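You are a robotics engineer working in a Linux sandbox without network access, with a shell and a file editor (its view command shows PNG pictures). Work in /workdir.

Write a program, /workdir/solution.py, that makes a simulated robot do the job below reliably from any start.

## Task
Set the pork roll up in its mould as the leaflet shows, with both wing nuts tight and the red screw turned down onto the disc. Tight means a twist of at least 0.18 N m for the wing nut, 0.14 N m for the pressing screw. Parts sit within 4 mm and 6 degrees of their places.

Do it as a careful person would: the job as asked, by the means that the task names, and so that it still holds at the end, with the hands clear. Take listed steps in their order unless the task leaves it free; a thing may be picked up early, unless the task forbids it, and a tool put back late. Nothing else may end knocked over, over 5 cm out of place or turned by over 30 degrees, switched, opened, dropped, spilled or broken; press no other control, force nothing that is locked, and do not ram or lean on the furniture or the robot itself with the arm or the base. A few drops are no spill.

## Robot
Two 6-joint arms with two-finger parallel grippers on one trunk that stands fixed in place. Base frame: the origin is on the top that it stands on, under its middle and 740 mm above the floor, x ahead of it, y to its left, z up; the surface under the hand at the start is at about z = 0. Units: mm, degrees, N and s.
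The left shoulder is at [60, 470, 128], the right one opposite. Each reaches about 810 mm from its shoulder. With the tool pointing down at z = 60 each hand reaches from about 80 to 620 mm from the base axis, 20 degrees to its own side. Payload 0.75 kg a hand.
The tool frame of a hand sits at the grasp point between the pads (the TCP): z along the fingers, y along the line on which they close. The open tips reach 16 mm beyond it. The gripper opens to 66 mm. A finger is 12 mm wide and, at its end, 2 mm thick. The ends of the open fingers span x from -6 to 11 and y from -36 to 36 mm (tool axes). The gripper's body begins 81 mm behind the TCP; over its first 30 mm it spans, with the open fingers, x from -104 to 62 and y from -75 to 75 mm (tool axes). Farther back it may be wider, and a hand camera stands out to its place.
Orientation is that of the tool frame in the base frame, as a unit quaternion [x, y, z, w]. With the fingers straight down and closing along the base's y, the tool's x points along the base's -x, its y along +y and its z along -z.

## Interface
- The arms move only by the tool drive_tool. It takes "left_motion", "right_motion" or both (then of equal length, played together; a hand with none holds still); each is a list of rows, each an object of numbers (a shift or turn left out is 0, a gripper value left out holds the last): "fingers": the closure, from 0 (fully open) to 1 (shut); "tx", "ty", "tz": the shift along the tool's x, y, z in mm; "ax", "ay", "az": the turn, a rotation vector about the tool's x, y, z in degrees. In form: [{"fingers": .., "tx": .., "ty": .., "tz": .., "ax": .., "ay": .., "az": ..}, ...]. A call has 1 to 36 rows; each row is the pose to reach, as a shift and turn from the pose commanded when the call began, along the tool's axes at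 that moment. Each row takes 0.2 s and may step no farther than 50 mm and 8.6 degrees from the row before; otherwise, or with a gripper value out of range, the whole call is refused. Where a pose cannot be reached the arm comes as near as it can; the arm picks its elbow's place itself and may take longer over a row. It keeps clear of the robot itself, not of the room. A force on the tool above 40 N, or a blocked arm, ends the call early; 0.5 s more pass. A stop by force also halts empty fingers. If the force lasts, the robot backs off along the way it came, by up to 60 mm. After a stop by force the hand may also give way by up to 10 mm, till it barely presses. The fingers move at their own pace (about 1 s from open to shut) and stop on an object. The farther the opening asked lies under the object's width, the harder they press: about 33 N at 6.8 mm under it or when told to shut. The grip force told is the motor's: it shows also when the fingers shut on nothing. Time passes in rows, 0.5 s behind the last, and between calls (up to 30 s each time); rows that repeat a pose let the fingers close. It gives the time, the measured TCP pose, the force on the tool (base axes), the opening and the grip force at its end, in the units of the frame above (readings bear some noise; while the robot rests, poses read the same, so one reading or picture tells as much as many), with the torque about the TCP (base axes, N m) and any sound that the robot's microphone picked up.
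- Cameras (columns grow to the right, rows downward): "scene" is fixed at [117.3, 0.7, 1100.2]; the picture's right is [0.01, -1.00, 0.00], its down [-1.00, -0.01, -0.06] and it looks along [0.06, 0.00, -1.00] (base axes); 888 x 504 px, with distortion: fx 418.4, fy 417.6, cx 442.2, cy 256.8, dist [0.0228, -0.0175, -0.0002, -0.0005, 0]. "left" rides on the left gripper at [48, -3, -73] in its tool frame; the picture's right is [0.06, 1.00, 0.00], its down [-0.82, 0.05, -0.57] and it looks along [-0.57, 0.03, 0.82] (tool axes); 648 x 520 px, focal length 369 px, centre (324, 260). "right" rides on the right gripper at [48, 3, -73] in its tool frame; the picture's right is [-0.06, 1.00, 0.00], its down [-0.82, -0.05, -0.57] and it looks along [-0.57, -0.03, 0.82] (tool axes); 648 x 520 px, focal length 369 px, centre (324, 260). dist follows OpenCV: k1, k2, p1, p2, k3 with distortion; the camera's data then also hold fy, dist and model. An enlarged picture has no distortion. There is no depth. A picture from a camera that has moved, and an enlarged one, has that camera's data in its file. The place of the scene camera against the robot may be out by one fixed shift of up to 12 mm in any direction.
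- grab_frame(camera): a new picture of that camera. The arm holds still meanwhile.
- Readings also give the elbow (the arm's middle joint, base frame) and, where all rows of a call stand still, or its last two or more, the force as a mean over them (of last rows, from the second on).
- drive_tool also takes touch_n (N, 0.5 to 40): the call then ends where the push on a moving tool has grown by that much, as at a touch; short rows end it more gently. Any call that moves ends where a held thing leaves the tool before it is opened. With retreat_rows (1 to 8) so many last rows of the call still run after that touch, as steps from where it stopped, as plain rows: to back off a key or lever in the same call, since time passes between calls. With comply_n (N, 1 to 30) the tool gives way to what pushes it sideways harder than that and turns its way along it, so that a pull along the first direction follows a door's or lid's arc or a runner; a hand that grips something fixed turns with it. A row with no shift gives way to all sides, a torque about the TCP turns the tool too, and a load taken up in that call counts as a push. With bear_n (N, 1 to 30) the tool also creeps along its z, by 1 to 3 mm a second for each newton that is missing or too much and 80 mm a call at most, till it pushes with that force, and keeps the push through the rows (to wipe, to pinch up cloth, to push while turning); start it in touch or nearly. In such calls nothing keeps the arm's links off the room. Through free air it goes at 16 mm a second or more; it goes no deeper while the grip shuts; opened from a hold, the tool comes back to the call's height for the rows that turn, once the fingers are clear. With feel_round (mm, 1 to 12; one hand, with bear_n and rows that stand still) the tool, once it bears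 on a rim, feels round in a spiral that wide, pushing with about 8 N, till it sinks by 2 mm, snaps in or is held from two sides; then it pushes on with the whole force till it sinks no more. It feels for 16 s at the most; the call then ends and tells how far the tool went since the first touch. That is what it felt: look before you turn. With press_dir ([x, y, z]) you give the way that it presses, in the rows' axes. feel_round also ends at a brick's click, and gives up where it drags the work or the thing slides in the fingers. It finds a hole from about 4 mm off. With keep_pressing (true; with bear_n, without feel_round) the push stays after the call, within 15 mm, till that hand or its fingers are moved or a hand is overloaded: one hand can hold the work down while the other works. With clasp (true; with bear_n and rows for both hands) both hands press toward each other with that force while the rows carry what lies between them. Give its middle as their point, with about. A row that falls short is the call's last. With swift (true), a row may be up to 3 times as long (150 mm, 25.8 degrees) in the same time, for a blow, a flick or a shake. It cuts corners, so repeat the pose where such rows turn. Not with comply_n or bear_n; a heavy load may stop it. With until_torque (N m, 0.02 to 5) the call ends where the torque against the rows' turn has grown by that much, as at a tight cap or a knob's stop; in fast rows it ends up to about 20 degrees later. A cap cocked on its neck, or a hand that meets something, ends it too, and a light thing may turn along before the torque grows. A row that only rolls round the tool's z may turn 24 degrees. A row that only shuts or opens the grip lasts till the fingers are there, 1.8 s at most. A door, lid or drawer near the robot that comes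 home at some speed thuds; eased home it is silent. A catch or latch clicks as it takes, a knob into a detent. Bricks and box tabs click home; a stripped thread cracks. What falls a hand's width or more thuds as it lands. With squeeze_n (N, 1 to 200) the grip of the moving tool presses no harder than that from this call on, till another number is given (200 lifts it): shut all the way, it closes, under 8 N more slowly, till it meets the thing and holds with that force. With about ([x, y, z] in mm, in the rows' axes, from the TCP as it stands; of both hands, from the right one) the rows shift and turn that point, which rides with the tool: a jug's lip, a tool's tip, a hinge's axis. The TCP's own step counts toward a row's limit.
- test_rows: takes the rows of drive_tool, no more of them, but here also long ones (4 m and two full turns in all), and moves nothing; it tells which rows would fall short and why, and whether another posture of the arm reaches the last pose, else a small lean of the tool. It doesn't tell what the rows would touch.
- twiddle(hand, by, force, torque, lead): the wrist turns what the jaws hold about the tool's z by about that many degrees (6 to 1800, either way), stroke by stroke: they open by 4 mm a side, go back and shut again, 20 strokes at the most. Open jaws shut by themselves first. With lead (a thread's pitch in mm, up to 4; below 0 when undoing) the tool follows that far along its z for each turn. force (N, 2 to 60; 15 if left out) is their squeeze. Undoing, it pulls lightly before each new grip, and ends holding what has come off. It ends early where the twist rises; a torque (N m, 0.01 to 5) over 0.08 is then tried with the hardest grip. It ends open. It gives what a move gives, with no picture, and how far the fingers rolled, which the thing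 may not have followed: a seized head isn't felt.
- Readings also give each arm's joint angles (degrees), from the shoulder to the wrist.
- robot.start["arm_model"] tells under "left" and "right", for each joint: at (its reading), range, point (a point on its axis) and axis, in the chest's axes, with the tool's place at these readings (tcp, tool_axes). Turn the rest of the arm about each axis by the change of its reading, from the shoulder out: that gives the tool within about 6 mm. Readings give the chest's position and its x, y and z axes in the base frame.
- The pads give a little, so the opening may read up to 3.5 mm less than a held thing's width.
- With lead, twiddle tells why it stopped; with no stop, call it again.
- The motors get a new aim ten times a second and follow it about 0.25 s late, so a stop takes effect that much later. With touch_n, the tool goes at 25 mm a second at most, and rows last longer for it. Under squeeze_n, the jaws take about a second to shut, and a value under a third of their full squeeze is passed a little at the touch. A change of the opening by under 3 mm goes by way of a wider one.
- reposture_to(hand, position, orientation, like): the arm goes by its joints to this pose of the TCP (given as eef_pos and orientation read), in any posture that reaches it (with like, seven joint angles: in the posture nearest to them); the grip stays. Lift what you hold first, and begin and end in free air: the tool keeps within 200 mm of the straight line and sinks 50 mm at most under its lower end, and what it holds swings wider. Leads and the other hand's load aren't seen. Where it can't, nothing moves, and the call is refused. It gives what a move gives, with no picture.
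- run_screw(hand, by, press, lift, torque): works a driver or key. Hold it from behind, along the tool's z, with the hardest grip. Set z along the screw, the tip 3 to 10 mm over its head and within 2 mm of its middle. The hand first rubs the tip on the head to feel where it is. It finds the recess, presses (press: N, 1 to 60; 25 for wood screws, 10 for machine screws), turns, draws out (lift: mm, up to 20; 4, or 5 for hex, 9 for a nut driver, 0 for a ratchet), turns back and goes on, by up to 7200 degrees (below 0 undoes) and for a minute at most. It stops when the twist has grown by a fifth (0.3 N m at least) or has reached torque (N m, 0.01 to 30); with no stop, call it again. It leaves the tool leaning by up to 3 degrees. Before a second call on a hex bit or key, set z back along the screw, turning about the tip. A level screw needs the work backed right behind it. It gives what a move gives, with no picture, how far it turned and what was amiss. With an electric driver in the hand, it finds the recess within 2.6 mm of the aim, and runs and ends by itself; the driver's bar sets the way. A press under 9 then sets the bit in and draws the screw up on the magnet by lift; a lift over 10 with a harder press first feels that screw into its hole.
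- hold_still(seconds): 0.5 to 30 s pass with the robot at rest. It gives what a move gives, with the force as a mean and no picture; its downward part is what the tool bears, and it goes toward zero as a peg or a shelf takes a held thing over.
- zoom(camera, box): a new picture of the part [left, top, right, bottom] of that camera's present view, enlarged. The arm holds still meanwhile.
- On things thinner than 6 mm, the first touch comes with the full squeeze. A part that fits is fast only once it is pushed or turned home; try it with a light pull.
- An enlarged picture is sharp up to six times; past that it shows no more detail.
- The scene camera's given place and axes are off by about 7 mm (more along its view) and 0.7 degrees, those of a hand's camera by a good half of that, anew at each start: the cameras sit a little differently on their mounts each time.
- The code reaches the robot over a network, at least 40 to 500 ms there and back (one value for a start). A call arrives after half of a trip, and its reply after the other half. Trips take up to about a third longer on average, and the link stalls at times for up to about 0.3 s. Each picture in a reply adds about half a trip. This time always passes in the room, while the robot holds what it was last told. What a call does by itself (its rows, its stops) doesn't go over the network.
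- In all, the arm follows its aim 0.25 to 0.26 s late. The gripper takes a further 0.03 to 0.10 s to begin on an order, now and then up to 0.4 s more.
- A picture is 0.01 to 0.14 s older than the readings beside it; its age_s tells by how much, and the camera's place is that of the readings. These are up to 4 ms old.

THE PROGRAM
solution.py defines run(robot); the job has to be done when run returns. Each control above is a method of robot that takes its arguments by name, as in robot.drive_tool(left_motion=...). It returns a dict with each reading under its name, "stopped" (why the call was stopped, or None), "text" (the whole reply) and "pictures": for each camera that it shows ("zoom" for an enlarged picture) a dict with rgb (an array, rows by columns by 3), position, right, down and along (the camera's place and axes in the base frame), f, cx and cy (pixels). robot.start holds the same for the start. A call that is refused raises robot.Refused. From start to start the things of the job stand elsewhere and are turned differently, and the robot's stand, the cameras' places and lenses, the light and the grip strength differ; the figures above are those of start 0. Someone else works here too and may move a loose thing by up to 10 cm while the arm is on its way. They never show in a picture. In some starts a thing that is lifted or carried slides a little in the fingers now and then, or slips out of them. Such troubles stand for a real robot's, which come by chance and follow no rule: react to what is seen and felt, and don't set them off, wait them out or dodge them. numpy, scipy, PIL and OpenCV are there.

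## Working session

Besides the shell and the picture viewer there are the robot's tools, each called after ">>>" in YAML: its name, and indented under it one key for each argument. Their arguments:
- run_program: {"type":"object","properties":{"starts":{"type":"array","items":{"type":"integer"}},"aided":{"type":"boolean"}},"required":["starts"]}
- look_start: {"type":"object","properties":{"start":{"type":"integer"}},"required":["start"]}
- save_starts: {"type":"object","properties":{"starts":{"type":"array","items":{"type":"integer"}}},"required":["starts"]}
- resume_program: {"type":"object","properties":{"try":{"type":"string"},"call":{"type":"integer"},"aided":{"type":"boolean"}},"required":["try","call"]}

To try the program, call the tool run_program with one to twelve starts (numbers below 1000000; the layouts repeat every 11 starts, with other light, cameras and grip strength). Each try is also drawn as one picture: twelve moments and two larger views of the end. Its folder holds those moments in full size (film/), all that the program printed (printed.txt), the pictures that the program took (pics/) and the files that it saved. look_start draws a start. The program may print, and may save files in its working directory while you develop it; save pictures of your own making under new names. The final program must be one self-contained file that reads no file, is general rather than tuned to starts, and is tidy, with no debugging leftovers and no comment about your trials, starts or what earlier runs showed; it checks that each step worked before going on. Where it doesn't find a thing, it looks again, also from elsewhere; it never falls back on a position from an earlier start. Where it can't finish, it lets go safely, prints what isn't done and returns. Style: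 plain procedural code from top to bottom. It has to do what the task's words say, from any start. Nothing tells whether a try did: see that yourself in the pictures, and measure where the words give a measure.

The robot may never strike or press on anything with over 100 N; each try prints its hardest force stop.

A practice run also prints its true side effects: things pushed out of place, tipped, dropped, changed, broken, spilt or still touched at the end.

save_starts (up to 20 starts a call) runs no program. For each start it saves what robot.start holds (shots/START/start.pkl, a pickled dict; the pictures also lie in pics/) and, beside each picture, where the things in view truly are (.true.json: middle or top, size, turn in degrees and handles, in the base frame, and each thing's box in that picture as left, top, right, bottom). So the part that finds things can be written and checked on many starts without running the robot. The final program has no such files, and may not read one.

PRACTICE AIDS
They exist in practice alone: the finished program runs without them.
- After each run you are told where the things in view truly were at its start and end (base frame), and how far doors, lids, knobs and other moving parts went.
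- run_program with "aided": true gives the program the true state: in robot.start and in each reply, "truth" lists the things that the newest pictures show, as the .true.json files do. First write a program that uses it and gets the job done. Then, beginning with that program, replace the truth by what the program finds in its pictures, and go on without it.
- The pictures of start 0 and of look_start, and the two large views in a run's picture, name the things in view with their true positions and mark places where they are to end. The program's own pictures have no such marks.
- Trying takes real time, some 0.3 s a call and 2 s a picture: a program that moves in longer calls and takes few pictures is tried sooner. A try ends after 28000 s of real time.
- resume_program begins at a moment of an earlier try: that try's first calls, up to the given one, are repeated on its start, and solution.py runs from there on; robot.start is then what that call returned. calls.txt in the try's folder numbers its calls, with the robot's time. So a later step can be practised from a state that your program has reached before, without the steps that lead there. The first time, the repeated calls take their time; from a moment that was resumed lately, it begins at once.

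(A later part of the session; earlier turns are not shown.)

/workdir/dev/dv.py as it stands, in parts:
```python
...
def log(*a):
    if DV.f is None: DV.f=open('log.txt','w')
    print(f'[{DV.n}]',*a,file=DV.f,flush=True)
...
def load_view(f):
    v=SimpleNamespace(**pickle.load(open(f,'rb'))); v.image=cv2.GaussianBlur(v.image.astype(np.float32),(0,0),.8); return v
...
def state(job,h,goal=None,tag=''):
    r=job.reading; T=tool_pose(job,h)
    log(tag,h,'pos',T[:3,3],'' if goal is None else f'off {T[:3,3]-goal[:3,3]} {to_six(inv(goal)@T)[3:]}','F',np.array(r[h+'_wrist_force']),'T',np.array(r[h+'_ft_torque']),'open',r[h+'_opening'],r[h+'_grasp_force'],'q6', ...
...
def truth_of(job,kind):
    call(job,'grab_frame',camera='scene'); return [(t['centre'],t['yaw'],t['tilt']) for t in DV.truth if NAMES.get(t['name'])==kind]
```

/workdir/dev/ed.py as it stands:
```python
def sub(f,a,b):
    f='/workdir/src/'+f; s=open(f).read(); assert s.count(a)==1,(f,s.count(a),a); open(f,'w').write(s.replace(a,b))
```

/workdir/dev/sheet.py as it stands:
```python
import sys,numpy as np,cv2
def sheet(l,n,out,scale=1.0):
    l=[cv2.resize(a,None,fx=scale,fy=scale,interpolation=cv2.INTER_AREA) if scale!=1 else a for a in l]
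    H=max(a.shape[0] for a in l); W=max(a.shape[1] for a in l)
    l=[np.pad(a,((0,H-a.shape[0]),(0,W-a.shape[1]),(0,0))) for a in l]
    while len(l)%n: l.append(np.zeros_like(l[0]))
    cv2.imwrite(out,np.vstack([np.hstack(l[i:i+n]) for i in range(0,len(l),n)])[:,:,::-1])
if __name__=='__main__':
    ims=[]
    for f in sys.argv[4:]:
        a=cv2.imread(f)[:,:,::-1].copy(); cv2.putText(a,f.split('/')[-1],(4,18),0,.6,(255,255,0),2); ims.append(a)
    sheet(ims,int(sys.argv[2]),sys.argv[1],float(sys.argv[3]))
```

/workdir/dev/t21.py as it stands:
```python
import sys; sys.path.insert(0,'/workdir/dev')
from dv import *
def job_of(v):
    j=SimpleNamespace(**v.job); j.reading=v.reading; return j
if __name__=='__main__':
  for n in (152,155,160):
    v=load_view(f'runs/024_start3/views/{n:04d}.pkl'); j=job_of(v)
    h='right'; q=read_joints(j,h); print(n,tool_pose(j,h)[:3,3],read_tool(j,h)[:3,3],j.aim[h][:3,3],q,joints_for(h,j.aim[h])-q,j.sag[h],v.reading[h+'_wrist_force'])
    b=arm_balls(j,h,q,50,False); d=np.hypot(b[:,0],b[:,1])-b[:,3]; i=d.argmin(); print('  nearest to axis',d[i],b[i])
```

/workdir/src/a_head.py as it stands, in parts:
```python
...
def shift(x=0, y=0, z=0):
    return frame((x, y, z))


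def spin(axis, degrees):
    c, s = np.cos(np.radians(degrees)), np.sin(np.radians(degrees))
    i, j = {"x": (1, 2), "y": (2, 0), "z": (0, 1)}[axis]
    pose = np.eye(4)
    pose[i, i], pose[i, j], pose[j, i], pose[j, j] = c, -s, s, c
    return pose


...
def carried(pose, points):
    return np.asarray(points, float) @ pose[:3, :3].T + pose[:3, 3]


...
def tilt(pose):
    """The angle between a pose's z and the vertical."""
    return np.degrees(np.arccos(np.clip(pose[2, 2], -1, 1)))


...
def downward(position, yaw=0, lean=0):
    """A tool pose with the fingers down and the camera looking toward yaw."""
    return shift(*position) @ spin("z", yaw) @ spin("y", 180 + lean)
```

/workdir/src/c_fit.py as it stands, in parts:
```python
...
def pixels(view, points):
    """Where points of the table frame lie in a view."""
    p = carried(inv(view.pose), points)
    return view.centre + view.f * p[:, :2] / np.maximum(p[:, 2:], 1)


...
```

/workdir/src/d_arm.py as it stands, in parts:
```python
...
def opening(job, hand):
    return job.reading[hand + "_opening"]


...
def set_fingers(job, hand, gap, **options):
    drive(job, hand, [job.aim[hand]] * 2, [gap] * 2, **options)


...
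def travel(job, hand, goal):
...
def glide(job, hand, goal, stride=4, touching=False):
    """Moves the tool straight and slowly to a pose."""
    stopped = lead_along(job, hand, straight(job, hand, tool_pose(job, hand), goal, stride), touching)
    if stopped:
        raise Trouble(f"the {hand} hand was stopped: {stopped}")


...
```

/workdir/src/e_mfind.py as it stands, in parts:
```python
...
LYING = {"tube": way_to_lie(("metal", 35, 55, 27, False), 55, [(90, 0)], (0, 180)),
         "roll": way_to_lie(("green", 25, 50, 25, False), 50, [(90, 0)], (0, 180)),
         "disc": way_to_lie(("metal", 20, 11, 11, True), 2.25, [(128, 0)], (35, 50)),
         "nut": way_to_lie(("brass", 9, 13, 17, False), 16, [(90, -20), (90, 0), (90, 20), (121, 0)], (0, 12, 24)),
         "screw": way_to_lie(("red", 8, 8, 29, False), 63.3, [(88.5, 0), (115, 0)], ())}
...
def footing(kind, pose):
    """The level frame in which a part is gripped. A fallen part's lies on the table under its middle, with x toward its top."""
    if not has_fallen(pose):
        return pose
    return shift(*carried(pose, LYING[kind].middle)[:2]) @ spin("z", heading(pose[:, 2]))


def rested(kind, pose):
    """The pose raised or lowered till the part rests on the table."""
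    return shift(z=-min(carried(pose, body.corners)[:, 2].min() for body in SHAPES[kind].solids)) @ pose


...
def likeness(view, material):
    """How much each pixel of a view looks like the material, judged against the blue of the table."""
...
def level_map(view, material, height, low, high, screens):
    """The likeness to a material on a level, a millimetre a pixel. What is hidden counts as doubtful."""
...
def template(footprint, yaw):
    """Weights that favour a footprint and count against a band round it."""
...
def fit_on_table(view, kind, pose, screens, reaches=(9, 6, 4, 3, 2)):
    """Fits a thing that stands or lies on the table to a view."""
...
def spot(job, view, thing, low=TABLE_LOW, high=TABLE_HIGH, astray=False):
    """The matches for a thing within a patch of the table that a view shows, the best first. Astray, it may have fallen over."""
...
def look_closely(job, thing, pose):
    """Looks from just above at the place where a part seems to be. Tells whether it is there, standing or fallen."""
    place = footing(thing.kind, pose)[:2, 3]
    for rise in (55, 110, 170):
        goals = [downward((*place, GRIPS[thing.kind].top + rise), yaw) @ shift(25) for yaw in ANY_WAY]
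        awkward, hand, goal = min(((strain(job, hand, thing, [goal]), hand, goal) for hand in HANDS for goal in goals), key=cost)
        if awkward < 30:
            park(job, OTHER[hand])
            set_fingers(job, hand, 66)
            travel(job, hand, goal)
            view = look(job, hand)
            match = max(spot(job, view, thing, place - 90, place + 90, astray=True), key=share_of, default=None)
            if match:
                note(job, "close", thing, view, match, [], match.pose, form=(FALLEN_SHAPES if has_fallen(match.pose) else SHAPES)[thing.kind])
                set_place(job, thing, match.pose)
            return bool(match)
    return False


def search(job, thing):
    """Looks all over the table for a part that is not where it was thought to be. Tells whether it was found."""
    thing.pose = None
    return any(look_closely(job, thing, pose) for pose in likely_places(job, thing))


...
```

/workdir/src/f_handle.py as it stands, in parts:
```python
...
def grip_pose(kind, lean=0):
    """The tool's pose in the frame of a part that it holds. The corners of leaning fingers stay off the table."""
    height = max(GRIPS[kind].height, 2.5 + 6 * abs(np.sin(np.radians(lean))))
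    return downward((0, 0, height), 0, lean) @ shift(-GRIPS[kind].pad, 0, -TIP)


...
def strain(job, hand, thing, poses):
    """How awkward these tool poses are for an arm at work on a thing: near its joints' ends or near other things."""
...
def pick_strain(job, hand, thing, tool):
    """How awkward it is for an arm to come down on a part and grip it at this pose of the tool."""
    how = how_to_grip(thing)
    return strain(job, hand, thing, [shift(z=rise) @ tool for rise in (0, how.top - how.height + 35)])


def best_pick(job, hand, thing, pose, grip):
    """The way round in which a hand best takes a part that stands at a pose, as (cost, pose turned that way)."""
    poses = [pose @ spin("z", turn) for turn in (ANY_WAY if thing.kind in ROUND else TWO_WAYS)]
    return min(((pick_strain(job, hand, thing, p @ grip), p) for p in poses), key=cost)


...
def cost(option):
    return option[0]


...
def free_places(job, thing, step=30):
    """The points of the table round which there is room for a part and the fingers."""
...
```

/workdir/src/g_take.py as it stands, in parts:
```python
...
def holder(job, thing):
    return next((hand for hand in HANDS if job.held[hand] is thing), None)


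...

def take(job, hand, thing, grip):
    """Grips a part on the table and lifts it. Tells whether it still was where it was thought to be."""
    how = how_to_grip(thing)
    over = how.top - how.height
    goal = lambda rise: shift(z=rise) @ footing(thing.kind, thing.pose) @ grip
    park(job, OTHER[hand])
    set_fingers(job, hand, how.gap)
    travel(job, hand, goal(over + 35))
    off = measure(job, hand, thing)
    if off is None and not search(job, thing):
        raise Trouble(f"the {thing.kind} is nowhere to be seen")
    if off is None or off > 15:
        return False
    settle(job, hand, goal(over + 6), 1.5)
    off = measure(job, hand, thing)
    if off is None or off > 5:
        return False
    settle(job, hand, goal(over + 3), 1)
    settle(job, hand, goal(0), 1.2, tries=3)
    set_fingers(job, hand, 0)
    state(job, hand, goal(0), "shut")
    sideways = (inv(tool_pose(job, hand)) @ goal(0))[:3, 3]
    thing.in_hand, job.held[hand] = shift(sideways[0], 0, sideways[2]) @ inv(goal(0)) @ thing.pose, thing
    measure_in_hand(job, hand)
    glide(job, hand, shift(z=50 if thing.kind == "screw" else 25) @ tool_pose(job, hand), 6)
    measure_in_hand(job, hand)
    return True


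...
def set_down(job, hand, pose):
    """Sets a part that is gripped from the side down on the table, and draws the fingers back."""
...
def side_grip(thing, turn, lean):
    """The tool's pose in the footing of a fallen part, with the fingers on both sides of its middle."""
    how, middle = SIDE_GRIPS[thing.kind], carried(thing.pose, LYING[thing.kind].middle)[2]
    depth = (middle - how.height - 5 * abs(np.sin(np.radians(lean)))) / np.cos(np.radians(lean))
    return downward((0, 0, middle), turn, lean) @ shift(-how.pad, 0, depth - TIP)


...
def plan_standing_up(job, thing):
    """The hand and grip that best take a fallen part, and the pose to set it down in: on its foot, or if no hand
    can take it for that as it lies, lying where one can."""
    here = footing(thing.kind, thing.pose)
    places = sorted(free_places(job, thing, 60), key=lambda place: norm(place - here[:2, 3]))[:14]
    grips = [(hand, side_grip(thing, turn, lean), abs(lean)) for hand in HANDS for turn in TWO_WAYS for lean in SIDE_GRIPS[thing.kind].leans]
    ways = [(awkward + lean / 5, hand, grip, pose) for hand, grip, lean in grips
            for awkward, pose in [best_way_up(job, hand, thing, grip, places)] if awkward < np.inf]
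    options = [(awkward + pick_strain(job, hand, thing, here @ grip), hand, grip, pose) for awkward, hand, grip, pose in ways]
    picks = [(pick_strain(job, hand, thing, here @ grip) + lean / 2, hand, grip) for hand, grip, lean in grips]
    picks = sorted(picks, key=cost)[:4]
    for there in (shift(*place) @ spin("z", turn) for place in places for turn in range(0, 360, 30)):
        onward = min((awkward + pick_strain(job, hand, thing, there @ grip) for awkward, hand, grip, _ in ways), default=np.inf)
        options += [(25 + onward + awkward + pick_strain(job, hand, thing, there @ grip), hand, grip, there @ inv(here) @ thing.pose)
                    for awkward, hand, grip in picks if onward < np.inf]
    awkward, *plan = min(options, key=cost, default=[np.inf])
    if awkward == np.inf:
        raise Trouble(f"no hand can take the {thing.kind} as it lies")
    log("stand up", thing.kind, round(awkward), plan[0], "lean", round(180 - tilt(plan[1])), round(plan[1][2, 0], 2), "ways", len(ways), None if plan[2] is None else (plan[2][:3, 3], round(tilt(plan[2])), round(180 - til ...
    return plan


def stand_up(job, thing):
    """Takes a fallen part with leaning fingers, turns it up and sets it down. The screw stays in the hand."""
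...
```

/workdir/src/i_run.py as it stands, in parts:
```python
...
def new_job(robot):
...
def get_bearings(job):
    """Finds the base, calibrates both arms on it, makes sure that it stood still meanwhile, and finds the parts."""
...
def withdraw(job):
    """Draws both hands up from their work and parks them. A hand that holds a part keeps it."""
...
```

```bash
cd /workdir; python3 - <<'E'
import sys; sys.path.insert(0,'dev')
from ed import sub
sub('g_take.py','''    picks = [(pick_strain(job, hand, thing, here @ grip) + lean / 2, hand, grip) for hand, grip, lean in grips]
    picks = sorted(picks, key=cost)[:4]
    for there in (shift(*place) @ spin("z", turn) for place in places for turn in range(0, 360, 30)):
        onward = min((awkward + pick_strain(job, hand, thing, there @ grip) for awkward, hand, grip, _ in ways), default=np.inf)
        options += [(25 + onward + awkward + pick_strain(job, hand, thing, there @ grip), hand, grip, there @ inv(here) @ thing.pose)
                    for awkward, hand, grip in picks if onward < np.inf]
''','''    if ways and cost(min(options, key=cost)) > cost(min(ways, key=cost)) + 35:
        picks = sorted(((pick_strain(job, hand, thing, here @ grip) + lean / 2, hand, grip) for hand, grip, lean in grips), key=cost)
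        for there in (shift(*place) @ spin("z", turn) for place in places for turn in range(0, 360, 30)):
            onward = min(awkward + pick_strain(job, hand, thing, there @ grip) for awkward, hand, grip, _ in ways)
            options += [(20 + onward + awkward + pick_strain(job, hand, thing, there @ grip), hand, grip, there @ inv(here) @ thing.pose)
                        for awkward, hand, grip in picks[:4] if onward < np.inf]
''')
E
cat >> dev/dv.py <<'E'
def topple(job,thing,dice,height,leans):
    """dev only: takes a part, leans it and lets it go"""
    for _ in range(4):
        opts=[(best_pick(job,h,thing,thing.pose,grip_pose(thing.kind,l)),h,l) for h in HANDS for l in (0,-15,15)]
        (c,pose),h,l=min(opts,key=lambda o:o[0][0]+abs(o[2])/4)
        thing.pose=pose
        if take(job,h,thing,grip_pose(thing.kind,l)): break
    thing.fallen=True; P=free_places(job,thing); thing.fallen=False
    P=[p for p in P if 200<p[0]<380 and p[1]*SIDE[h]>-50]
    for _ in range(500):
        p=P[dice.integers(len(P))]; goal=downward((*p,200),dice.uniform(0,360),dice.uniform(*leans)*dice.choice([-1,1]))
        pose=shift(z=height)@rested(thing.kind,goal@thing.in_hand); goal=pose@inv(thing.in_hand)
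        if strain(job,h,thing,[goal,shift(z=40)@goal])<20: break
    travel(job,h,goal); set_fingers(job,h,66); job.held[h]=None; thing.pose=None; withdraw(job)
def show_truth(job,thing):
    t=truth_of(job,thing.kind)
    if thing.pose is not None and t: t=[min(t,key=lambda t:norm(np.subtract(t[0][:2],thing.pose[:2,3])))]
    log('TRUTH',thing.kind,t); return t
E
cat > solution.py <<'E'
import sys; sys.path.insert(0,'/workdir/dev')
from dv import *
def run(robot):
    job=new_job(robot); get_bearings(job); dice=np.random.default_rng(int(job.parts[0].pose[0,3]))
    P=job.parts
    for th,H,L in ((P[4],25,(55,75)),(P[4],40,(55,75)),(P[5],60,(55,75)),(P[2],60,(70,85)),(P[2],80,(70,85)),(P[1],3,(40,50)),(P[0],3,(45,55))):
        try:
            if th.pose is None or th.fallen: continue
            topple(job,th,dice,H,L); t=show_truth(job,th)
            ok=search(job,th); print(th.kind,t,'found',ok and round(tilt(th.pose)))
            for k in range(5):
                if not ok or not th.fallen: break
                try: stand_up(job,th)
                except Trouble as e:
                    print('  ',e); log('TROUBLE',e); withdraw(job); ok=search(job,th)
                withdraw(job); print('   ->',show_truth(job,th),th.fallen)
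        except Trouble as e: print(e); log('TROUBLE',e); withdraw(job)
E
```

```text
(no output)
```

>>> run_program:
  starts: [0]
  aided: true

```text
start 0: the program crashed; ended at 587 s after 258 calls; force stops 0; side effects: gio tube is still touched; picture: runs/030_start0/film.png
truly, at the start (base frame, mm): mould tube middle [361.0, 149.0, 55.0], turned -126.0 degrees; wrapped pork roll middle [143.0, 337.0, 50.0], turned -74.0 degrees; pressing disc middle [248.0, 297.0, 13.0], turned -60.0 degrees; mould crossbar middle [333.0, -76.0, 5.0], turned -85.0 degrees; wing nut middle [251.0, -142.0, 12.0], turned -112.0 degrees; wing nut middle [162.0, -237.0, 12.0], turned -79.0 degrees; pressing screw middle [193.0, -375.0, 44.0], turned -128.0 degrees; mould base middle [240.0, 40.0, 83.0], turned -90.0 degrees; screw block middle [193.0, -375.0, 18.0], turned -128.0 degrees; leaflet middle [706.0, -51.0, 133.0], turned -91.0 degrees
truly, at the end (base frame, mm): mould tube middle [359.0, 150.0, 76.0], turned -126.0 degrees; wrapped pork roll middle [222.0, 338.0, 50.0], turned 109.0 degrees; pressing disc middle [367.0, 274.0, 13.0], turned 43.0 degrees; mould crossbar middle [333.0, -76.0, 5.0], turned -85.0 degrees; wing nut middle [318.0, -327.0, 12.0], turned 80.0 degrees; wing nut middle [275.0, -238.0, 12.0], turned 43.0 degrees; pressing screw middle [193.0, -375.0, 44.0], turned -128.0 degrees; mould base middle [240.0, 40.0, 83.0], turned -90.0 degrees; screw block middle [193.0, -375.0, 18.0], turned -128.0 degrees; leaflet middle [706.0, -51.0, 133.0], turned -91.0 degrees
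nut [([373.0, -307.0, 12.0], 153.0, 0), ([162.0, -237.0, 12.0], -79.0, 0)] found 0
nut [([318.0, -327.0, 12.0], 80.0, 0), ([162.0, -237.0, 12.0], -79.0, 0)] found 0
nut [([318.0, -327.0, 12.0], 80.0, 0), ([259.0, -254.0, 9.0], 139.0, 90)] found 90
   the nut is not in the fingers
   -> [([275.0, -238.0, 12.0], 43.0, 0)] False
disc [([398.0, 375.0, 13.0], 98.0, 0)] found 0
disc [([367.0, 274.0, 13.0], 43.0, 0)] found 0
roll [([257.0, 360.0, 25.0], -84.0, 90)] found 92
   -> [([222.0, 338.0, 50.0], 109.0, 180)] False
Traceback (most recent call last):
  File "solution.py", line 9, in run
    topple(job,th,dice,H,L); t=show_truth(job,th)
    ~~~~~~^^^^^^^^^^^^^^^^^
  File "/workdir/dev/dv.py", line 87, in topple
    p=P[dice.integers(len(P))]; goal=downward((*p,200),dice.uniform(0,360),dice.uniform(*leans)*dice.choice([-1,1]))
        ~~~~~~~~~~~~~^^^^^^^^
  File "numpy/random/_generator.pyx", line 677, in numpy.random._generator.Generator.integers
  File "numpy/random/_bounded_integers.pyx", line 1334, in numpy.random._bounded_integers._rand_int64
ValueError: high <= 0
```

```bash
cd /workdir; awk '/TRUTH nut.*259/{p=1} p' runs/030_start0/log.txt | grep -v " way " | sed 's/  */ /g' | cut -c1-210 | head -24; grep -A14 "TRUTH roll.*257" runs/030_start0/log.txt | grep -v " way " | sed 's/  */ /g' | cut -c1-210; ls runs/030_start0/fits | grep -E "nut|roll" | tail -28 | tr '\n' ' '
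```

```text
[110] TRUTH nut [([318.0, -327.0, 12.0], 80.0, 0), ([259.0, -254.0, 9.0], 139.0, 90)]
[113] spot nut 1.08 0.49 n37 258,-253 t0 | 1.51 0.95 n21 264,-247 t89
[113] spot nut 1.00 0.45 n38 251,-248 t0 | 1.50 0.95 n21 264,-248 t89
[116] spot nut 0.89 0.17 n63 253,-251 t0 | 1.56 0.94 n48 264,-247 t90
[116] close nut view 116 share 0.94 48 moved [ 0. 0. -0. 0. 0. 0.] at [ 264.43 -247.6 9.06] tilt 90.46
[116] stand up nut 35 right lean 0 -0.0 ways 10 (array([ 170. , -196. , 9.06]), 90, 0)
[119] measure nut view 119 share 0.88 58 moved [ 0.43 0.16 0.13 0.28 -0.6 0.01] at [ 264.69 -248. 9.06] tilt 90.51
[121] measure nut view 121 share 0.94 72 moved [-0.35 -0.04 -0.05 0.24 0.39 0.38] at [ 264.47 -247.74 9.15] tilt 90.87
[125] shut right pos [ 255.15 -257.27 17.21] off [-0.76 0.25 0.41] [-0.28 0.08 0.2 ] F [1. 0.8 4.1] T [-0.12 0.14 -0.06] open 1.3 32.9 q6 -1.0
[125] TROUBLE the nut is not in the fingers
[132] spot nut 1.77 0.89 n38 272,-241 t0 | 1.05 0.50 n24 273,-247 t89
[132] spot nut 1.69 0.89 n38 272,-241 t0 | 1.05 0.50 n22 267,-237 t90
[135] spot nut 1.79 0.95 n61 272,-240 t0 | 0.83 0.28 n50 266,-242 t89
[135] close nut view 135 share 0.95 61 moved [-0. 0. 0. -0. 0. -0.] at [ 272.13 -240.82 -0.06] tilt 0.00
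[140] TRUTH nut [([275.0, -238.0, 12.0], 43.0, 0)]
[143] measure disc view 143 share 1.00 65 moved [ 40.4 -50.62 -0.23 -0. 0. 45. ] at [243.57 228.61 0.12] tilt 0.00
[146] measure disc view 146 share 0.88 154 moved [16.7 -6.17 0.46 -0. -0.01 75. ] at [241.94 210.88 0.58] tilt 0.01
[149] measure disc view 149 share 0.94 170 moved [ 0.28 0.49 0.35 0.01 -0. 0. ] at [242.22 210.39 0.93] tilt 0.02
[151] measure disc view 151 share 0.93 162 moved [ 0.15 -0.09 -0.02 0.01 0. -0. ] at [242.07 210.31 0.91] tilt 0.02
[154] shut left pos [240.41 207.93 30.25] off [0.06 0.55 0.05] [-0.02 0.32 -0.41] F [ 0.4 -0.2 4.9] T [0.01 0.13 0.05] open 16.7 32.5 q6 -63.3
[155] in hand (kept 0.87) disc view 155 share 0.89 135 moved [ 0.02 -0.2 -0.05 0.09 0.18 -0. ] at [241.78 210.74 0.98] tilt 0.50
[157] in hand (kept 0.90) disc view 157 share 0.89 134 moved [-0.26 -0.22 0.27 -0.04 0.38 0. ] at [240.48 212.07 23.75] tilt 0.86
[164] TRUTH disc [([398.0, 375.0, 13.0], 98.0, 0)]
[167] spot disc 1.95 0.97 n152 400,368 t0 | 1.42 0.87 n119 395,361 t127 | 1.42 0.87 n119 395,361 t127
[214] TRUTH roll [([257.0, 360.0, 25.0], -84.0, 90)]
[217] spot roll 0.87 0.21 n73 232,333 t0 | 0.85 0.19 n74 281,337 t0 | 0.64 0.20 n74 260,336 t0 | 1.80 0.88 n50 311,360 t90 | 1.47 0.90 n50 211,352 t89 | 1.47 0.90 n50 211,352 t89
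[220] spot roll 0.63 0.07 n113 230,369 t0 | 0.59 0.12 n111 254,370 t0 | 1.72 0.88 n86 211,352 t91 | 1.05 0.45 n83 224,353 t88 | 1.46 0.91 n86 211,352 t91
[220] close roll view 220 share 0.91 86 moved [ 0. 0. 0. 0. 0. -0.] at [211.29 352.27 25.98] tilt 91.72
[220] stand up roll 9 left lean 15 0.26 ways 20 (array([225.75, 335.91, 100. ]), 180, 73)
[223] measure roll view 223 share 1.00 113 moved [-0.09 -0.74 0.14 -0.7 0.26 -0.01] at [211.42 352.19 25.23] tilt 91.02
[226] measure roll view 226 share 0.96 141 moved [ 0.38 0.12 -0.08 0.09 -0.09 0. ] at [211.31 352.56 25.35] tilt 91.11
[229] shut left pos [257.04 357.73 31.23] off [ 0.9 0.6 -0.03] [-0.1 0.14 0.29] F [-4.2 2.8 8.8] T [-0.11 -0.12 0.06] open 49.0 32.9 q6 -120.9
[230] in hand (kept 0.71) roll view 230 share 0.95 164 moved [-0.44 -0.28 -0.04 0.49 1.03 -0. ] at [210.7 353.37 24.22] tilt 89.94
[232] in hand (kept 0.84) roll view 232 share 0.83 163 moved [-0.1 0. 0.01 0.08 0.07 -0. ] at [208.68 352.25 47.77] tilt 90.33
[236] set down left pos [224.38 329.23 54.38] off [0. 0.14 0.92] [ 0.4 -0.27 0.08] F [-1.7 -1.7 10.6] T [-0.34 0.18 0.04] open 49.0 32.4 q6 163.8
0046_measure_nut.jpg 0048_measure_nut.jpg 0052_in_nut.jpg 0054_in_nut.jpg 0067_close_nut.jpg 0070_measure_nut.jpg 0072_measure_nut.jpg 0077_in_nut.jpg 0079_in_nut.jpg 0092_close_nut.jpg 0095_measure_nut.jpg 0097_measure_nut.jpg 0101_in_nut.jpg 0103_in_nut.jpg 0116_close_nut.jpg 0119_measure_nut.jpg 0121_measure_nut.jpg 0135_close_nut.jpg 0199_measure_roll.jpg 0201_measure_roll.jpg 0205_in_roll.jpg 0207_in_roll.jpg 0220_close_roll.jpg 0223_measure_roll.jpg 0226_measure_roll.jpg 0230_in_roll.jpg 0232_in_roll.jpg 0241_close_roll.jpg 
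```

```bash
cd /workdir; grep -E "spot disc|close disc" runs/030_start0/log.txt | cut -c1-150; cd runs/030_start0/fits; python3 ../../../dev/sheet.py /workdir/v/a.png 3 0.8 0116_close_nut.jpg 0121_measure_nut.jpg 0226_measure_roll.jpg
```

```text
[167] spot disc 1.95 0.97 n152 400,368 t0 | 1.42 0.87 n119 395,361 t127 | 1.42 0.87 n119 395,361 t127
[170] spot disc 1.91 0.93 n168 400,370 t0 | 1.04 0.49 n151 385,374 t129 | 1.03 0.48 n151 385,374 t129
[170] close disc view 170 share 0.93 168 moved [-0. -0.  0.  0.  0. -0.] at [400.74 370.65   0.68] tilt 0.01
[193] spot disc 1.43 0.88 n119 364,263 t134
[193] spot disc 1.93 0.95 n152 368,268 t0 | 1.43 0.88 n119 364,263 t134 | 1.43 0.88 n119 364,263 t134 | 1.43 0.88 n119 364,263 t134
[196] spot disc 1.92 0.93 n167 368,270 t0 | 1.00 0.45 n151 354,277 t126 | 1.00 0.45 n151 354,277 t126
[196] close disc view 196 share 0.93 167 moved [ 0. -0.  0. -0.  0.  0.] at [368.67 270.22   0.68] tilt 0.01
```

View /workdir/v/a.png

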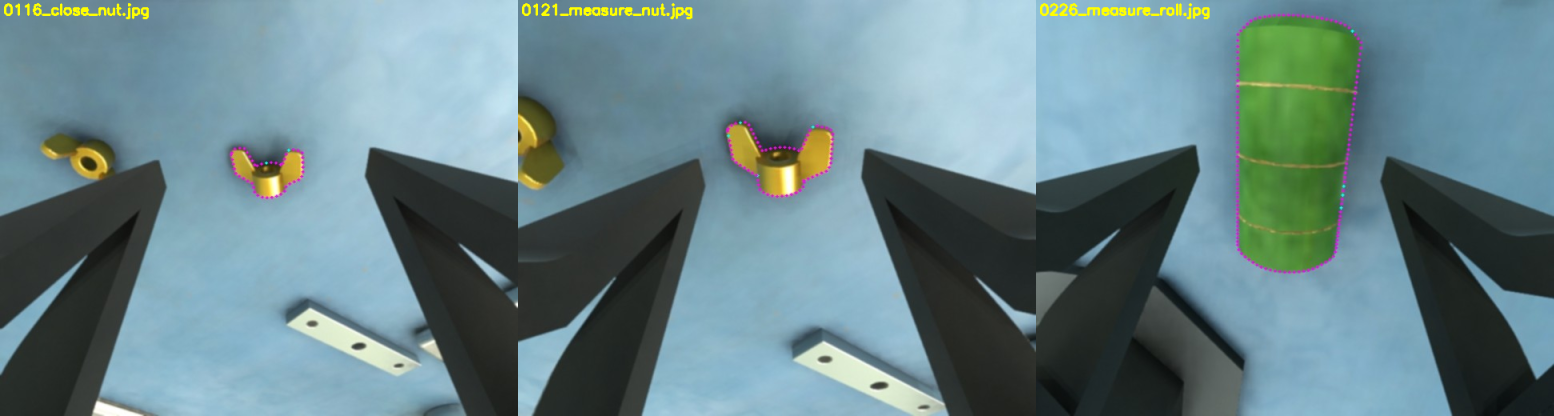

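```bash
cd /workdir; python3 - <<'E'
import sys; sys.path.insert(0,'/workdir/dev')
from t21 import *
v=load_view('runs/030_start0/views/0121.pkl'); j=job_of(v)
for t in j.things:
    if t.kind=='nut' and t.fallen:
        r=fit_on_table(v,'nut',t.pose,[]); print(r.pose, np.degrees(np.arcsin(r.pose[2,0])))
        print(carried(inv(v.tool)@r.pose,[(0,0,16),(19,0,16),(-19,0,16)]))
E
grep -n "^12[0-9] " runs/030_start0/calls.txt
```

```text
[[   0.71    0.25   -0.66  264.47]
 [  -0.61   -0.24   -0.75 -247.74]
 [  -0.34    0.94   -0.02    9.15]
 [   0.      0.      0.      1.  ]] -20.061002155118196
[[  3.89  -0.67  33.16]
 [  3.73 -18.55  39.57]
 [  4.05  17.22  26.74]]
120:120 301.6 s drive_tool
121:121 301.8 s grab_frame
122:122 303.2 s drive_tool
123:123 304.3 s drive_tool
124:124 307.1 s drive_tool
125:125 308.9 s drive_tool
126:126 310.0 s drive_tool
127:127 311.9 s drive_tool
128:128 314.2 s drive_tool
129:129 318.1 s drive_tool
```

```bash
cd /workdir; python3 - <<'E'
import sys; sys.path.insert(0,'dev')
from ed import sub
sub('e_mfind.py','''match = max(spot(job, view, thing, place - 90, place + 90, astray=True), key=share_of, default=None)''','''match = next(iter(spot(job, view, thing, place - 90, place + 90, astray=True)), None)''')
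sub('g_take.py','''    set_fingers(job, hand, 0)
    state(job, hand, goal(0), "shut")''','''    if thing.fallen and thing.kind == "nut":
        glide(job, hand, goal(-PRESS[0]), 2, touching=True)
        state(job, hand, goal(0), "pressed")
    set_fingers(job, hand, 0)
    state(job, hand, goal(0), "shut")''')
sub('g_take.py','''def take(job''','''PRESS = [3]
def take(job''')
E
cat >> dev/dv.py <<'E'
def lie_pose(kind,p,yaw,tip,roll): return rested(kind,shift(*p)@spin('z',yaw)@spin('y',tip)@spin('z',90+roll)@shift(*-LYING[kind].middle))
def lay_held(job,h,dice,tip,roll,rise=3):
    th=job.held[h]; P=[p for p in free_places(job,th) if 220<p[0]<400 and 100<p[1]*SIDE[h]<330]; best=[]
    for _ in range(300):
        pose=lie_pose(th.kind,P[dice.integers(len(P))],dice.uniform(0,360),tip,roll+180*dice.integers(2)); g=pose@inv(th.in_hand)
        if tilt(g)>110: best.append((strain(job,h,th,[g,shift(z=30)@g]),pose))
    set_down(job,h,shift(z=rise)@min(best,key=cost)[1])
def make_lie(job,th,dice,tip,roll):
    """standing nut -> lying"""
    for _ in range(4):
        grip=spin('z',90)@downward((0,0,15),0,-35)@shift(-3,0,7-TIP)
        (c,pose),h=min([(best_pick(job,h,th,th.pose,grip),h) for h in HANDS],key=lambda o:o[0][0]); th.pose=pose
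        w,g=GRIPS['nut'].width,GRIPS['nut'].gap; GRIPS['nut'].width,GRIPS['nut'].gap=38,54
        try: ok=take(job,h,th,grip)
        finally: GRIPS['nut'].width,GRIPS['nut'].gap=w,g
        if ok: break
    th.fallen=True; lay_held(job,h,dice,tip,roll)
def roll_of(p): return np.degrees(np.arcsin(p[2,0]))
E
cat > solution.py <<'E'
import sys; sys.path.insert(0,'/workdir/dev')
from dv import *
def run(robot):
    job=new_job(robot); get_bearings(job); dice=np.random.default_rng(1)
    th=job.parts[4]
    V=[(0,0,3,20),(0,0,3,20),(30,0,3,20),(-30,0,3,20),(0,.5,3,20),(30,.5,3,20),(-30,.5,3,20),(0,1,3,20),(30,1,3,20),(0,0,3,0),(30,0,3,0),(-45,0,3,20)]
    for lean,fr,press,roll in V:
        try:
            h=holder(job,th)
            if h: lay_held(job,h,dice,90,roll)
            elif not th.fallen: make_lie(job,th,dice,90,roll)
            if not (look_closely(job,th,th.pose) or search(job,th)): break
            if not th.fallen: print('stands'); continue
            here=footing('nut',th.pose); r=roll_of(th.pose@spin('z',180*((inv(here)@th.pose)[1,0]<0))); opts=[]
            for h in HANDS:
                for turn in TWO_WAYS:
                    g=side_grip(th,turn,lean*(1 if turn==0 else -1)); m=shift(z=9); g=m@spin('x',r*fr)@inv(m)@g
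                    low=carried(g,[(x,y,TIP) for x in (-1.6,8.4) for y in (-25,25)])[:,2].min(); g=shift(z=0.5-low)@g
                    opts.append((pick_strain(job,h,th,here@g),h,g))
            c,h,g=min(opts,key=cost)
            if c==np.inf: lean=-lean; print('unreachable'); continue
            PRESS[0]=press; SIDE_GRIPS['nut'].gap=52 if fr==0 else 47
            print('lean',lean,'fr',fr,'tip %.0f roll %.0f'%(tilt(th.pose),r),end=' ')
            print(take(job,h,th,g),opening(job,h))
        except Trouble as e:
            print(e,opening(job,h)); log('TROUBLE',e); withdraw(job)
            if not holder(job,th): search(job,th)
E
```

```text
(no output)
```

>>> run_program:
  starts: [0]
  aided: true

```text
start 0: the program crashed; ended at 132 s after 57 calls; force stops 1, the hardest at 44 N; side effects: gio nut1 is still touched; picture: runs/031_start0/film.png
truly, at the start (base frame, mm): mould tube middle [361.0, 149.0, 55.0], turned -126.0 degrees; wrapped pork roll middle [143.0, 337.0, 50.0], turned -74.0 degrees; pressing disc middle [248.0, 297.0, 13.0], turned -60.0 degrees; mould crossbar middle [333.0, -76.0, 5.0], turned -85.0 degrees; wing nut middle [251.0, -142.0, 12.0], turned -112.0 degrees; wing nut middle [162.0, -237.0, 12.0], turned -79.0 degrees; pressing screw middle [193.0, -375.0, 44.0], turned -128.0 degrees; mould base middle [240.0, 40.0, 83.0], turned -90.0 degrees; screw block middle [193.0, -375.0, 18.0], turned -128.0 degrees; leaflet middle [706.0, -51.0, 133.0], turned -91.0 degrees
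truly, at the end (base frame, mm): mould tube middle [361.0, 149.0, 55.0], turned -126.0 degrees; wrapped pork roll middle [143.0, 337.0, 50.0], turned -74.0 degrees; pressing disc middle [248.0, 297.0, 13.0], turned -60.0 degrees; mould crossbar middle [333.0, -76.0, 5.0], turned -85.0 degrees; wing nut middle [349.0, -263.0, 30.0], turned 72.0 degrees; wing nut middle [162.0, -237.0, 12.0], turned -79.0 degrees; pressing screw middle [193.0, -375.0, 44.0], turned -128.0 degrees; screw block middle [193.0, -375.0, 18.0], turned -128.0 degrees; mould base middle [240.0, 40.0, 83.0], turned -90.0 degrees; leaflet middle [706.0, -51.0, 133.0], turned -91.0 degrees
Traceback (most recent call last):
  File "solution.py", line 11, in run
    elif not th.fallen: make_lie(job,th,dice,90,roll)
                        ~~~~~~~~^^^^^^^^^^^^^^^^^^^^^
  File "/workdir/dev/dv.py", line 111, in make_lie
    th.fallen=True; lay_held(job,h,dice,tip,roll)
                    ~~~~~~~~^^^^^^^^^^^^^^^^^^^^^
  File "/workdir/dev/dv.py", line 101, in lay_held
    set_down(job,h,shift(z=rise)@min(best,key=cost)[1])
    ~~~~~~~~^^^^^^^^^^^^^^^^^^^^^^^^^^^^^^^^^^^^^^^^^^^
  File "/workdir/src/g_take.py", line 170, in set_down
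    settle(job, hand, shift(z=6) @ goal, 3, tries=2)
    ~~~~~~^^^^^^^^^^^^^^^^^^^^^^^^^^^^^^^^^^^^^^^^^^
  File "/workdir/src/d_arm.py", line 283, in settle
    glide(job, hand, shift(z=-off[2] * (abs(off[2]) < 1.2)) @ goal, 2.5)
    ~~~~~^^^^^^^^^^^^^^^^^^^^^^^^^^^^^^^^^^^^^^^^^^^^^^^^^^^^^^^^^^^^^^^
  File "/workdir/src/d_arm.py", line 273, in glide
    raise Trouble(f"the {hand} hand was stopped: {stopped}")
dv.Trouble: the right hand was stopped: stopped in row 4 (right hand): the force on the tool passed its limit at 44 N (the readings are from after the stop); the commanded pose is now the measured one

During handling of the above exception, another exception occurred:

Traceback (most recent call last):
  File "solution.py", line 26, in run
    print(e,opening(job,h)); log('TROUBLE',e); withdraw(job)
            ~~~~~~~^^^^^^^
  File "/workdir/src/d_arm.py", line 60, in opening
    return job.reading[hand + "_opening"]
                       ~~~~~^~~~~~~~~~~~
TypeError: unsupported operand type(s) for +: 'NoneType' and 'str'
```

```bash
cd /workdir; tail -8 runs/031_start0/log.txt | sed 's/  */ /g' | cut -c1-200; ls runs/031_start0/film | tail -3
```

```text
[44] way right 18 60 3 2
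[46] measure nut view 46 share 0.79 82 moved [-0.79 -0.29 -0.03 0. -0. 1.03] at [ 249.81 -144.63 -0.04] tilt 0.00
[48] measure nut view 48 share 0.95 101 moved [ 0.05 0.32 -0.03 0. 0. -0.19] at [ 249.54 -144.46 -0.07] tilt 0.00
[51] shut right pos [ 252.51 -145.69 23.88] off [ 0.32 -0.09 -0.39] [-0.24 -0.13 -0.1 ] F [ 0.6 -0.6 3.6] T [-0.07 0.06 0.07] open 37.8 32.8 q6 -130.2
[52] in hand (kept 0.71) nut view 52 share 0.86 104 moved [ 0.15 0.29 -0.19 -0.04 0.62 -0.03] at [ 249.69 -144.88 0.02] tilt 0.51
[54] in hand (kept 0.88) nut view 54 share 0.88 104 moved [ 0.03 -0.03 -0.07 -0.03 0.22 -0.11] at [ 250.23 -144.61 25.32] tilt 0.69
[54] way right 18 60 3 3
[57] STOP drive_tool stopped in row 4 (right hand): the force on the tool passed its limit at 44 N (the readings are from after the stop); the commanded pose is now the measured one
09_108s.png
10_117s.png
11_132s.png
```

View /workdir/runs/031_start0/film.png

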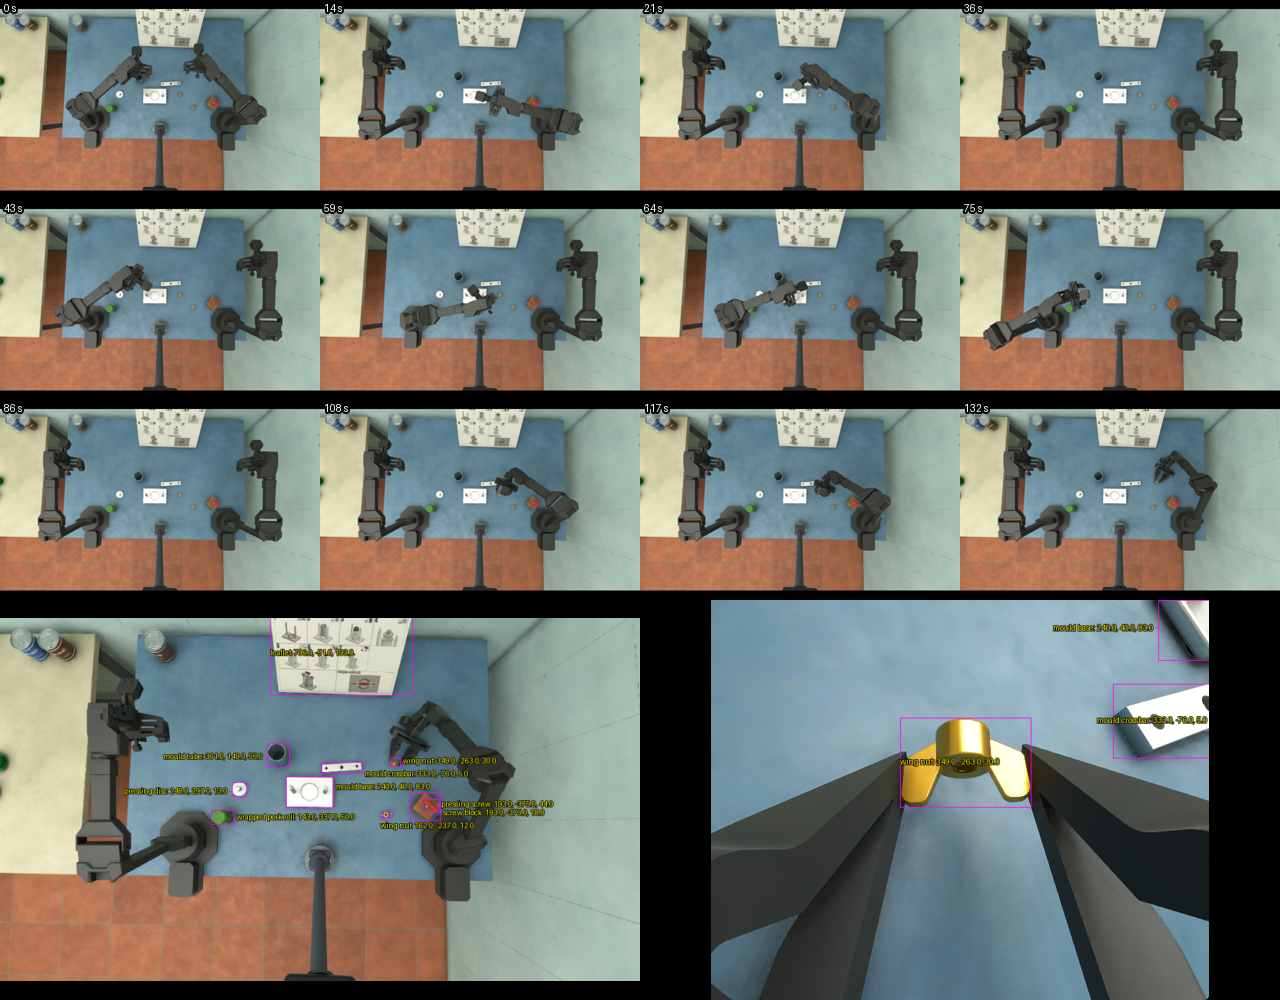

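```bash
cd /workdir; sed -i 's/downward((0,0,15),0,-35)/downward((0,0,15),0,42)/; s/    set_down(job,h,shift(z=rise)@min(best,key=cost)\[1\])/    c,pose=min(best,key=cost); log("lay",c)\n    if c==np.inf: pose=shift(z=12)@min(((strain(job,h,th,[shift(z=15)@p@inv(th.in_hand)]),p) for _,p in best),key=cost)[1]\n    set_down(job,h,shift(z=rise)@pose)/' dev/dv.py; sed -i 's/print(e,opening(job,h))/print(e,opening(job,"right"),opening(job,"left"))/' solution.py; tail -22 dev/dv.py | head -12 | cut -c1-200
```

```text
    if thing.pose is not None and t: t=[min(t,key=lambda t:norm(np.subtract(t[0][:2],thing.pose[:2,3])))]
    log('TRUTH',thing.kind,t); return t
def lie_pose(kind,p,yaw,tip,roll): return rested(kind,shift(*p)@spin('z',yaw)@spin('y',tip)@spin('z',90+roll)@shift(*-LYING[kind].middle))
def lay_held(job,h,dice,tip,roll,rise=3):
    th=job.held[h]; P=[p for p in free_places(job,th) if 220<p[0]<400 and 100<p[1]*SIDE[h]<330]; best=[]
    for _ in range(300):
        pose=lie_pose(th.kind,P[dice.integers(len(P))],dice.uniform(0,360),tip,roll+180*dice.integers(2)); g=pose@inv(th.in_hand)
        if tilt(g)>110: best.append((strain(job,h,th,[g,shift(z=30)@g]),pose))
    c,pose=min(best,key=cost); log("lay",c)
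    if c==np.inf: pose=shift(z=12)@min(((strain(job,h,th,[shift(z=15)@p@inv(th.in_hand)]),p) for _,p in best),key=cost)[1]
    set_down(job,h,shift(z=rise)@pose)
def make_lie(job,th,dice,tip,roll):
```

>>> run_program:
  starts: [0]
  aided: true

```text
start 0: the program ran to its end; ended at 299 s after 111 calls; force stops 0; side effects: none; picture: runs/032_start0/film.png
truly, at the start (base frame, mm): mould tube middle [361.0, 149.0, 55.0], turned -126.0 degrees; wrapped pork roll middle [143.0, 337.0, 50.0], turned -74.0 degrees; pressing disc middle [248.0, 297.0, 13.0], turned -60.0 degrees; mould crossbar middle [333.0, -76.0, 5.0], turned -85.0 degrees; wing nut middle [251.0, -142.0, 12.0], turned -112.0 degrees; wing nut middle [162.0, -237.0, 12.0], turned -79.0 degrees; pressing screw middle [193.0, -375.0, 44.0], turned -128.0 degrees; mould base middle [240.0, 40.0, 83.0], turned -90.0 degrees; screw block middle [193.0, -375.0, 18.0], turned -128.0 degrees; leaflet middle [706.0, -51.0, 133.0], turned -91.0 degrees
truly, at the end (base frame, mm): mould tube middle [361.0, 149.0, 55.0], turned -126.0 degrees; wrapped pork roll middle [143.0, 337.0, 50.0], turned -74.0 degrees; pressing disc middle [248.0, 297.0, 13.0], turned -60.0 degrees; mould crossbar middle [333.0, -76.0, 5.0], turned -85.0 degrees; wing nut middle [282.0, -265.0, 9.0], turned 149.0 degrees; wing nut middle [162.0, -237.0, 12.0], turned -79.0 degrees; pressing screw middle [193.0, -375.0, 44.0], turned -128.0 degrees; screw block middle [193.0, -375.0, 18.0], turned -128.0 degrees; mould base middle [240.0, 40.0, 83.0], turned -90.0 degrees
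```

```bash
cd /workdir; tail -n +30 runs/032_start0/log.txt | grep -v " way " | sed 's/  */ /g' | cut -c1-200 | tail -32; ls runs/032_start0/views | tail -32 | tr '\n' ' '
```

```text
[36] sight base view 24 share 0.90 423 moved [-0.12 0.32 -0.3 0.1 -0.02 -0.06] at [241.19 38.65 -0.3 ] tilt 0.10
[36] sight base view 26 share 0.97 437 moved [ 0.16 -0.27 -0.19 -0.02 -0.04 -0.06] at [240.59 38.38 -0.19] tilt 0.05
[36] sight base view 28 share 0.90 398 moved [ 0.14 -0.15 0.08 -0.02 0.08 -0.05] at [240.72 38.4 0.08] tilt 0.08
[36] sight base view 30 share 0.97 372 moved [ 0.14 0.17 -0.02 -0.04 0.07 0.09] at [241.04 38.39 -0.02] tilt 0.08
[36] sight base view 32 share 0.90 428 moved [ 0.11 -0.17 -0. -0.08 0.02 0.06] at [240.7 38.43 -0. ] tilt 0.08
[36] sight base view 34 share 0.92 386 moved [ 0.23 -0.05 0.29 -0.01 -0.11 0.02] at [240.81 38.3 0.29] tilt 0.11
[36] sight base view 36 share 0.94 407 moved [ 0.37 0.89 -0. -0.01 -0.06 -0.02] at [241.75 38.16 -0. ] tilt 0.06
[36] left 10 [-0.36 0.18 -0.16 3.17 -1.17 -0.33 1.27 3. 1.3 0. -0.07 0.06 1.92 -0.47 -6.59 0.05 -0.14 -0.28] [240.86 38.54 0. ]
[40] spot base 1.84 0.87 n318 240,38 t0 | 0.90 0.33 n319 241,64 t0 | 0.92 0.36 n318 240,15 t0
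[40] spot base 0.62 0.21 n318 241,106 t0
[40] base stood [0.08 0.04 0. 0. 0. 0.02]
[46] measure nut view 46 share 0.75 64 moved [ 0.24 -0.14 0.01 0. 0. 0.48] at [ 249.83 -143.47 -0.01] tilt 0.00
[50] measure nut view 50 share 0.88 74 moved [ 0.1 -0.01 0.02 -0. -0. 0.03] at [ 249.79 -143.56 0.02] tilt 0.00
[55] shut right pos [ 257.66 -146.27 19.86] off [ 0.1 0.62 -0.07] [-0.1 -0.02 0.07] F [-1.4 -1.3 3.3] T [-0.03 -0.14 0.01] open 37.8 32.6 q6 45.3
[56] slides 0.74 -> 0.69
[56] in hand (kept 0.60) nut view 56 share 0.74 95 moved [ 1.16 0.31 -2.01 0.01 -0.15 0.36] at [ 250.61 -142.95 2.29] tilt 0.28
[58] slides 0.75 -> 0.75
[58] in hand (kept 0.74) nut view 58 share 0.75 96 moved [ 0.11 0. -0.21 -0.01 0.05 0.02] at [ 250.87 -142.8 27.07] tilt 0.17
[58] lay 1.6451823713561695
[61] set down right pos [ 291.09 -268.69 24.87] off [-1.76 1.04 5.41] [-0.33 -0.62 0.9 ] F [-3.9 -0.9 22.7] T [-0.08 -0.21 -0.01] open 37.7 33.1 q6 152.7
[66] spot nut 0.90 0.31 n68 275,-271 t0
[70] spot nut 1.05 0.47 n40 275,-270 t0
[73] spot nut 1.10 0.54 n39 275,-270 t0
[76] spot nut 1.09 0.53 n38 276,-270 t0
[80] spot nut 1.10 0.37 n35 289,-268 t0 | 1.47 0.92 n13 270,-274 t90
[84] spot nut 0.85 0.29 n66 276,-272 t0
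[89] spot nut 1.20 0.49 n37 281,-267 t0 | 0.79 0.38 n24 269,-241 t0 | 1.60 0.94 n16 273,-275 t89
[93] spot nut 0.86 0.28 n67 276,-271 t0
[101] spot nut 0.86 0.49 n39 277,-268 t0
[105] spot nut 0.82 0.38 n47 274,-269 t0
[107] spot nut 0.79 0.32 n44 275,-272 t0
[111] spot nut 0.95 0.54 n39 275,-268 t0
0040.pkl 0041.pkl 0042.pkl 0043.pkl 0046.pkl 0050.pkl 0056.pkl 0058.pkl 0066.pkl 0068.pkl 0069.pkl 0070.pkl 0071.pkl 0072.pkl 0073.pkl 0074.pkl 0075.pkl 0076.pkl 0078.pkl 0080.pkl 0084.pkl 0087.pkl 0089.pkl 0093.pkl 0096.pkl 0098.pkl 0101.pkl 0103.pkl 0105.pkl 0107.pkl 0109.pkl 0111.pkl 
```

```bash
cd /workdir; python3 - <<'E'
import sys; sys.path.insert(0,'/workdir/dev')
from t21 import *
from sheet import sheet
out=[];o2=[]
for n in (66,68,80,84,89,93):
    v=load_view(f'runs/032_start0/views/{n:04d}.pkl'); c=pixels(v,[(279,-268,9)])[0]; m=likeness(v,'brass')
    k=240/(70*v.f/norm(v.pose[:3,3]-(279,-268,9)))
    M=np.array([[k,0,120-k*c[0]],[0,k,120-k*c[1]]]); out.append(cv2.warpAffine(np.clip(v.image,0,255).astype(np.uint8),M,(240,240),flags=cv2.INTER_CUBIC)); o2.append(cv2.warpAffine(np.repeat((m*255).astype(np.uint8)[...,None],3,2),M,(240,240)))
    vals=level_map(v,'brass',9,(220,-330),(340,-210),[]); print(n,max(cv2.filter2D(vals,-1,template(LYING['nut'].footprint,y)).max() for y in range(0,180,8)), max(cv2.filter2D(vals,-1,template(('brass',9,8,15,False),y)).max() for y in range(0,180,8)))
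sheet(out+o2,6,'v/a.png')
E
```

```text
66 0.28593856 0.48111913
68 0.23762707 0.43830684
80 0.4651361 0.69167614
84 0.27070263 0.46742815
89 0.6655254 0.8069947
93 0.27663293 0.47580162
```

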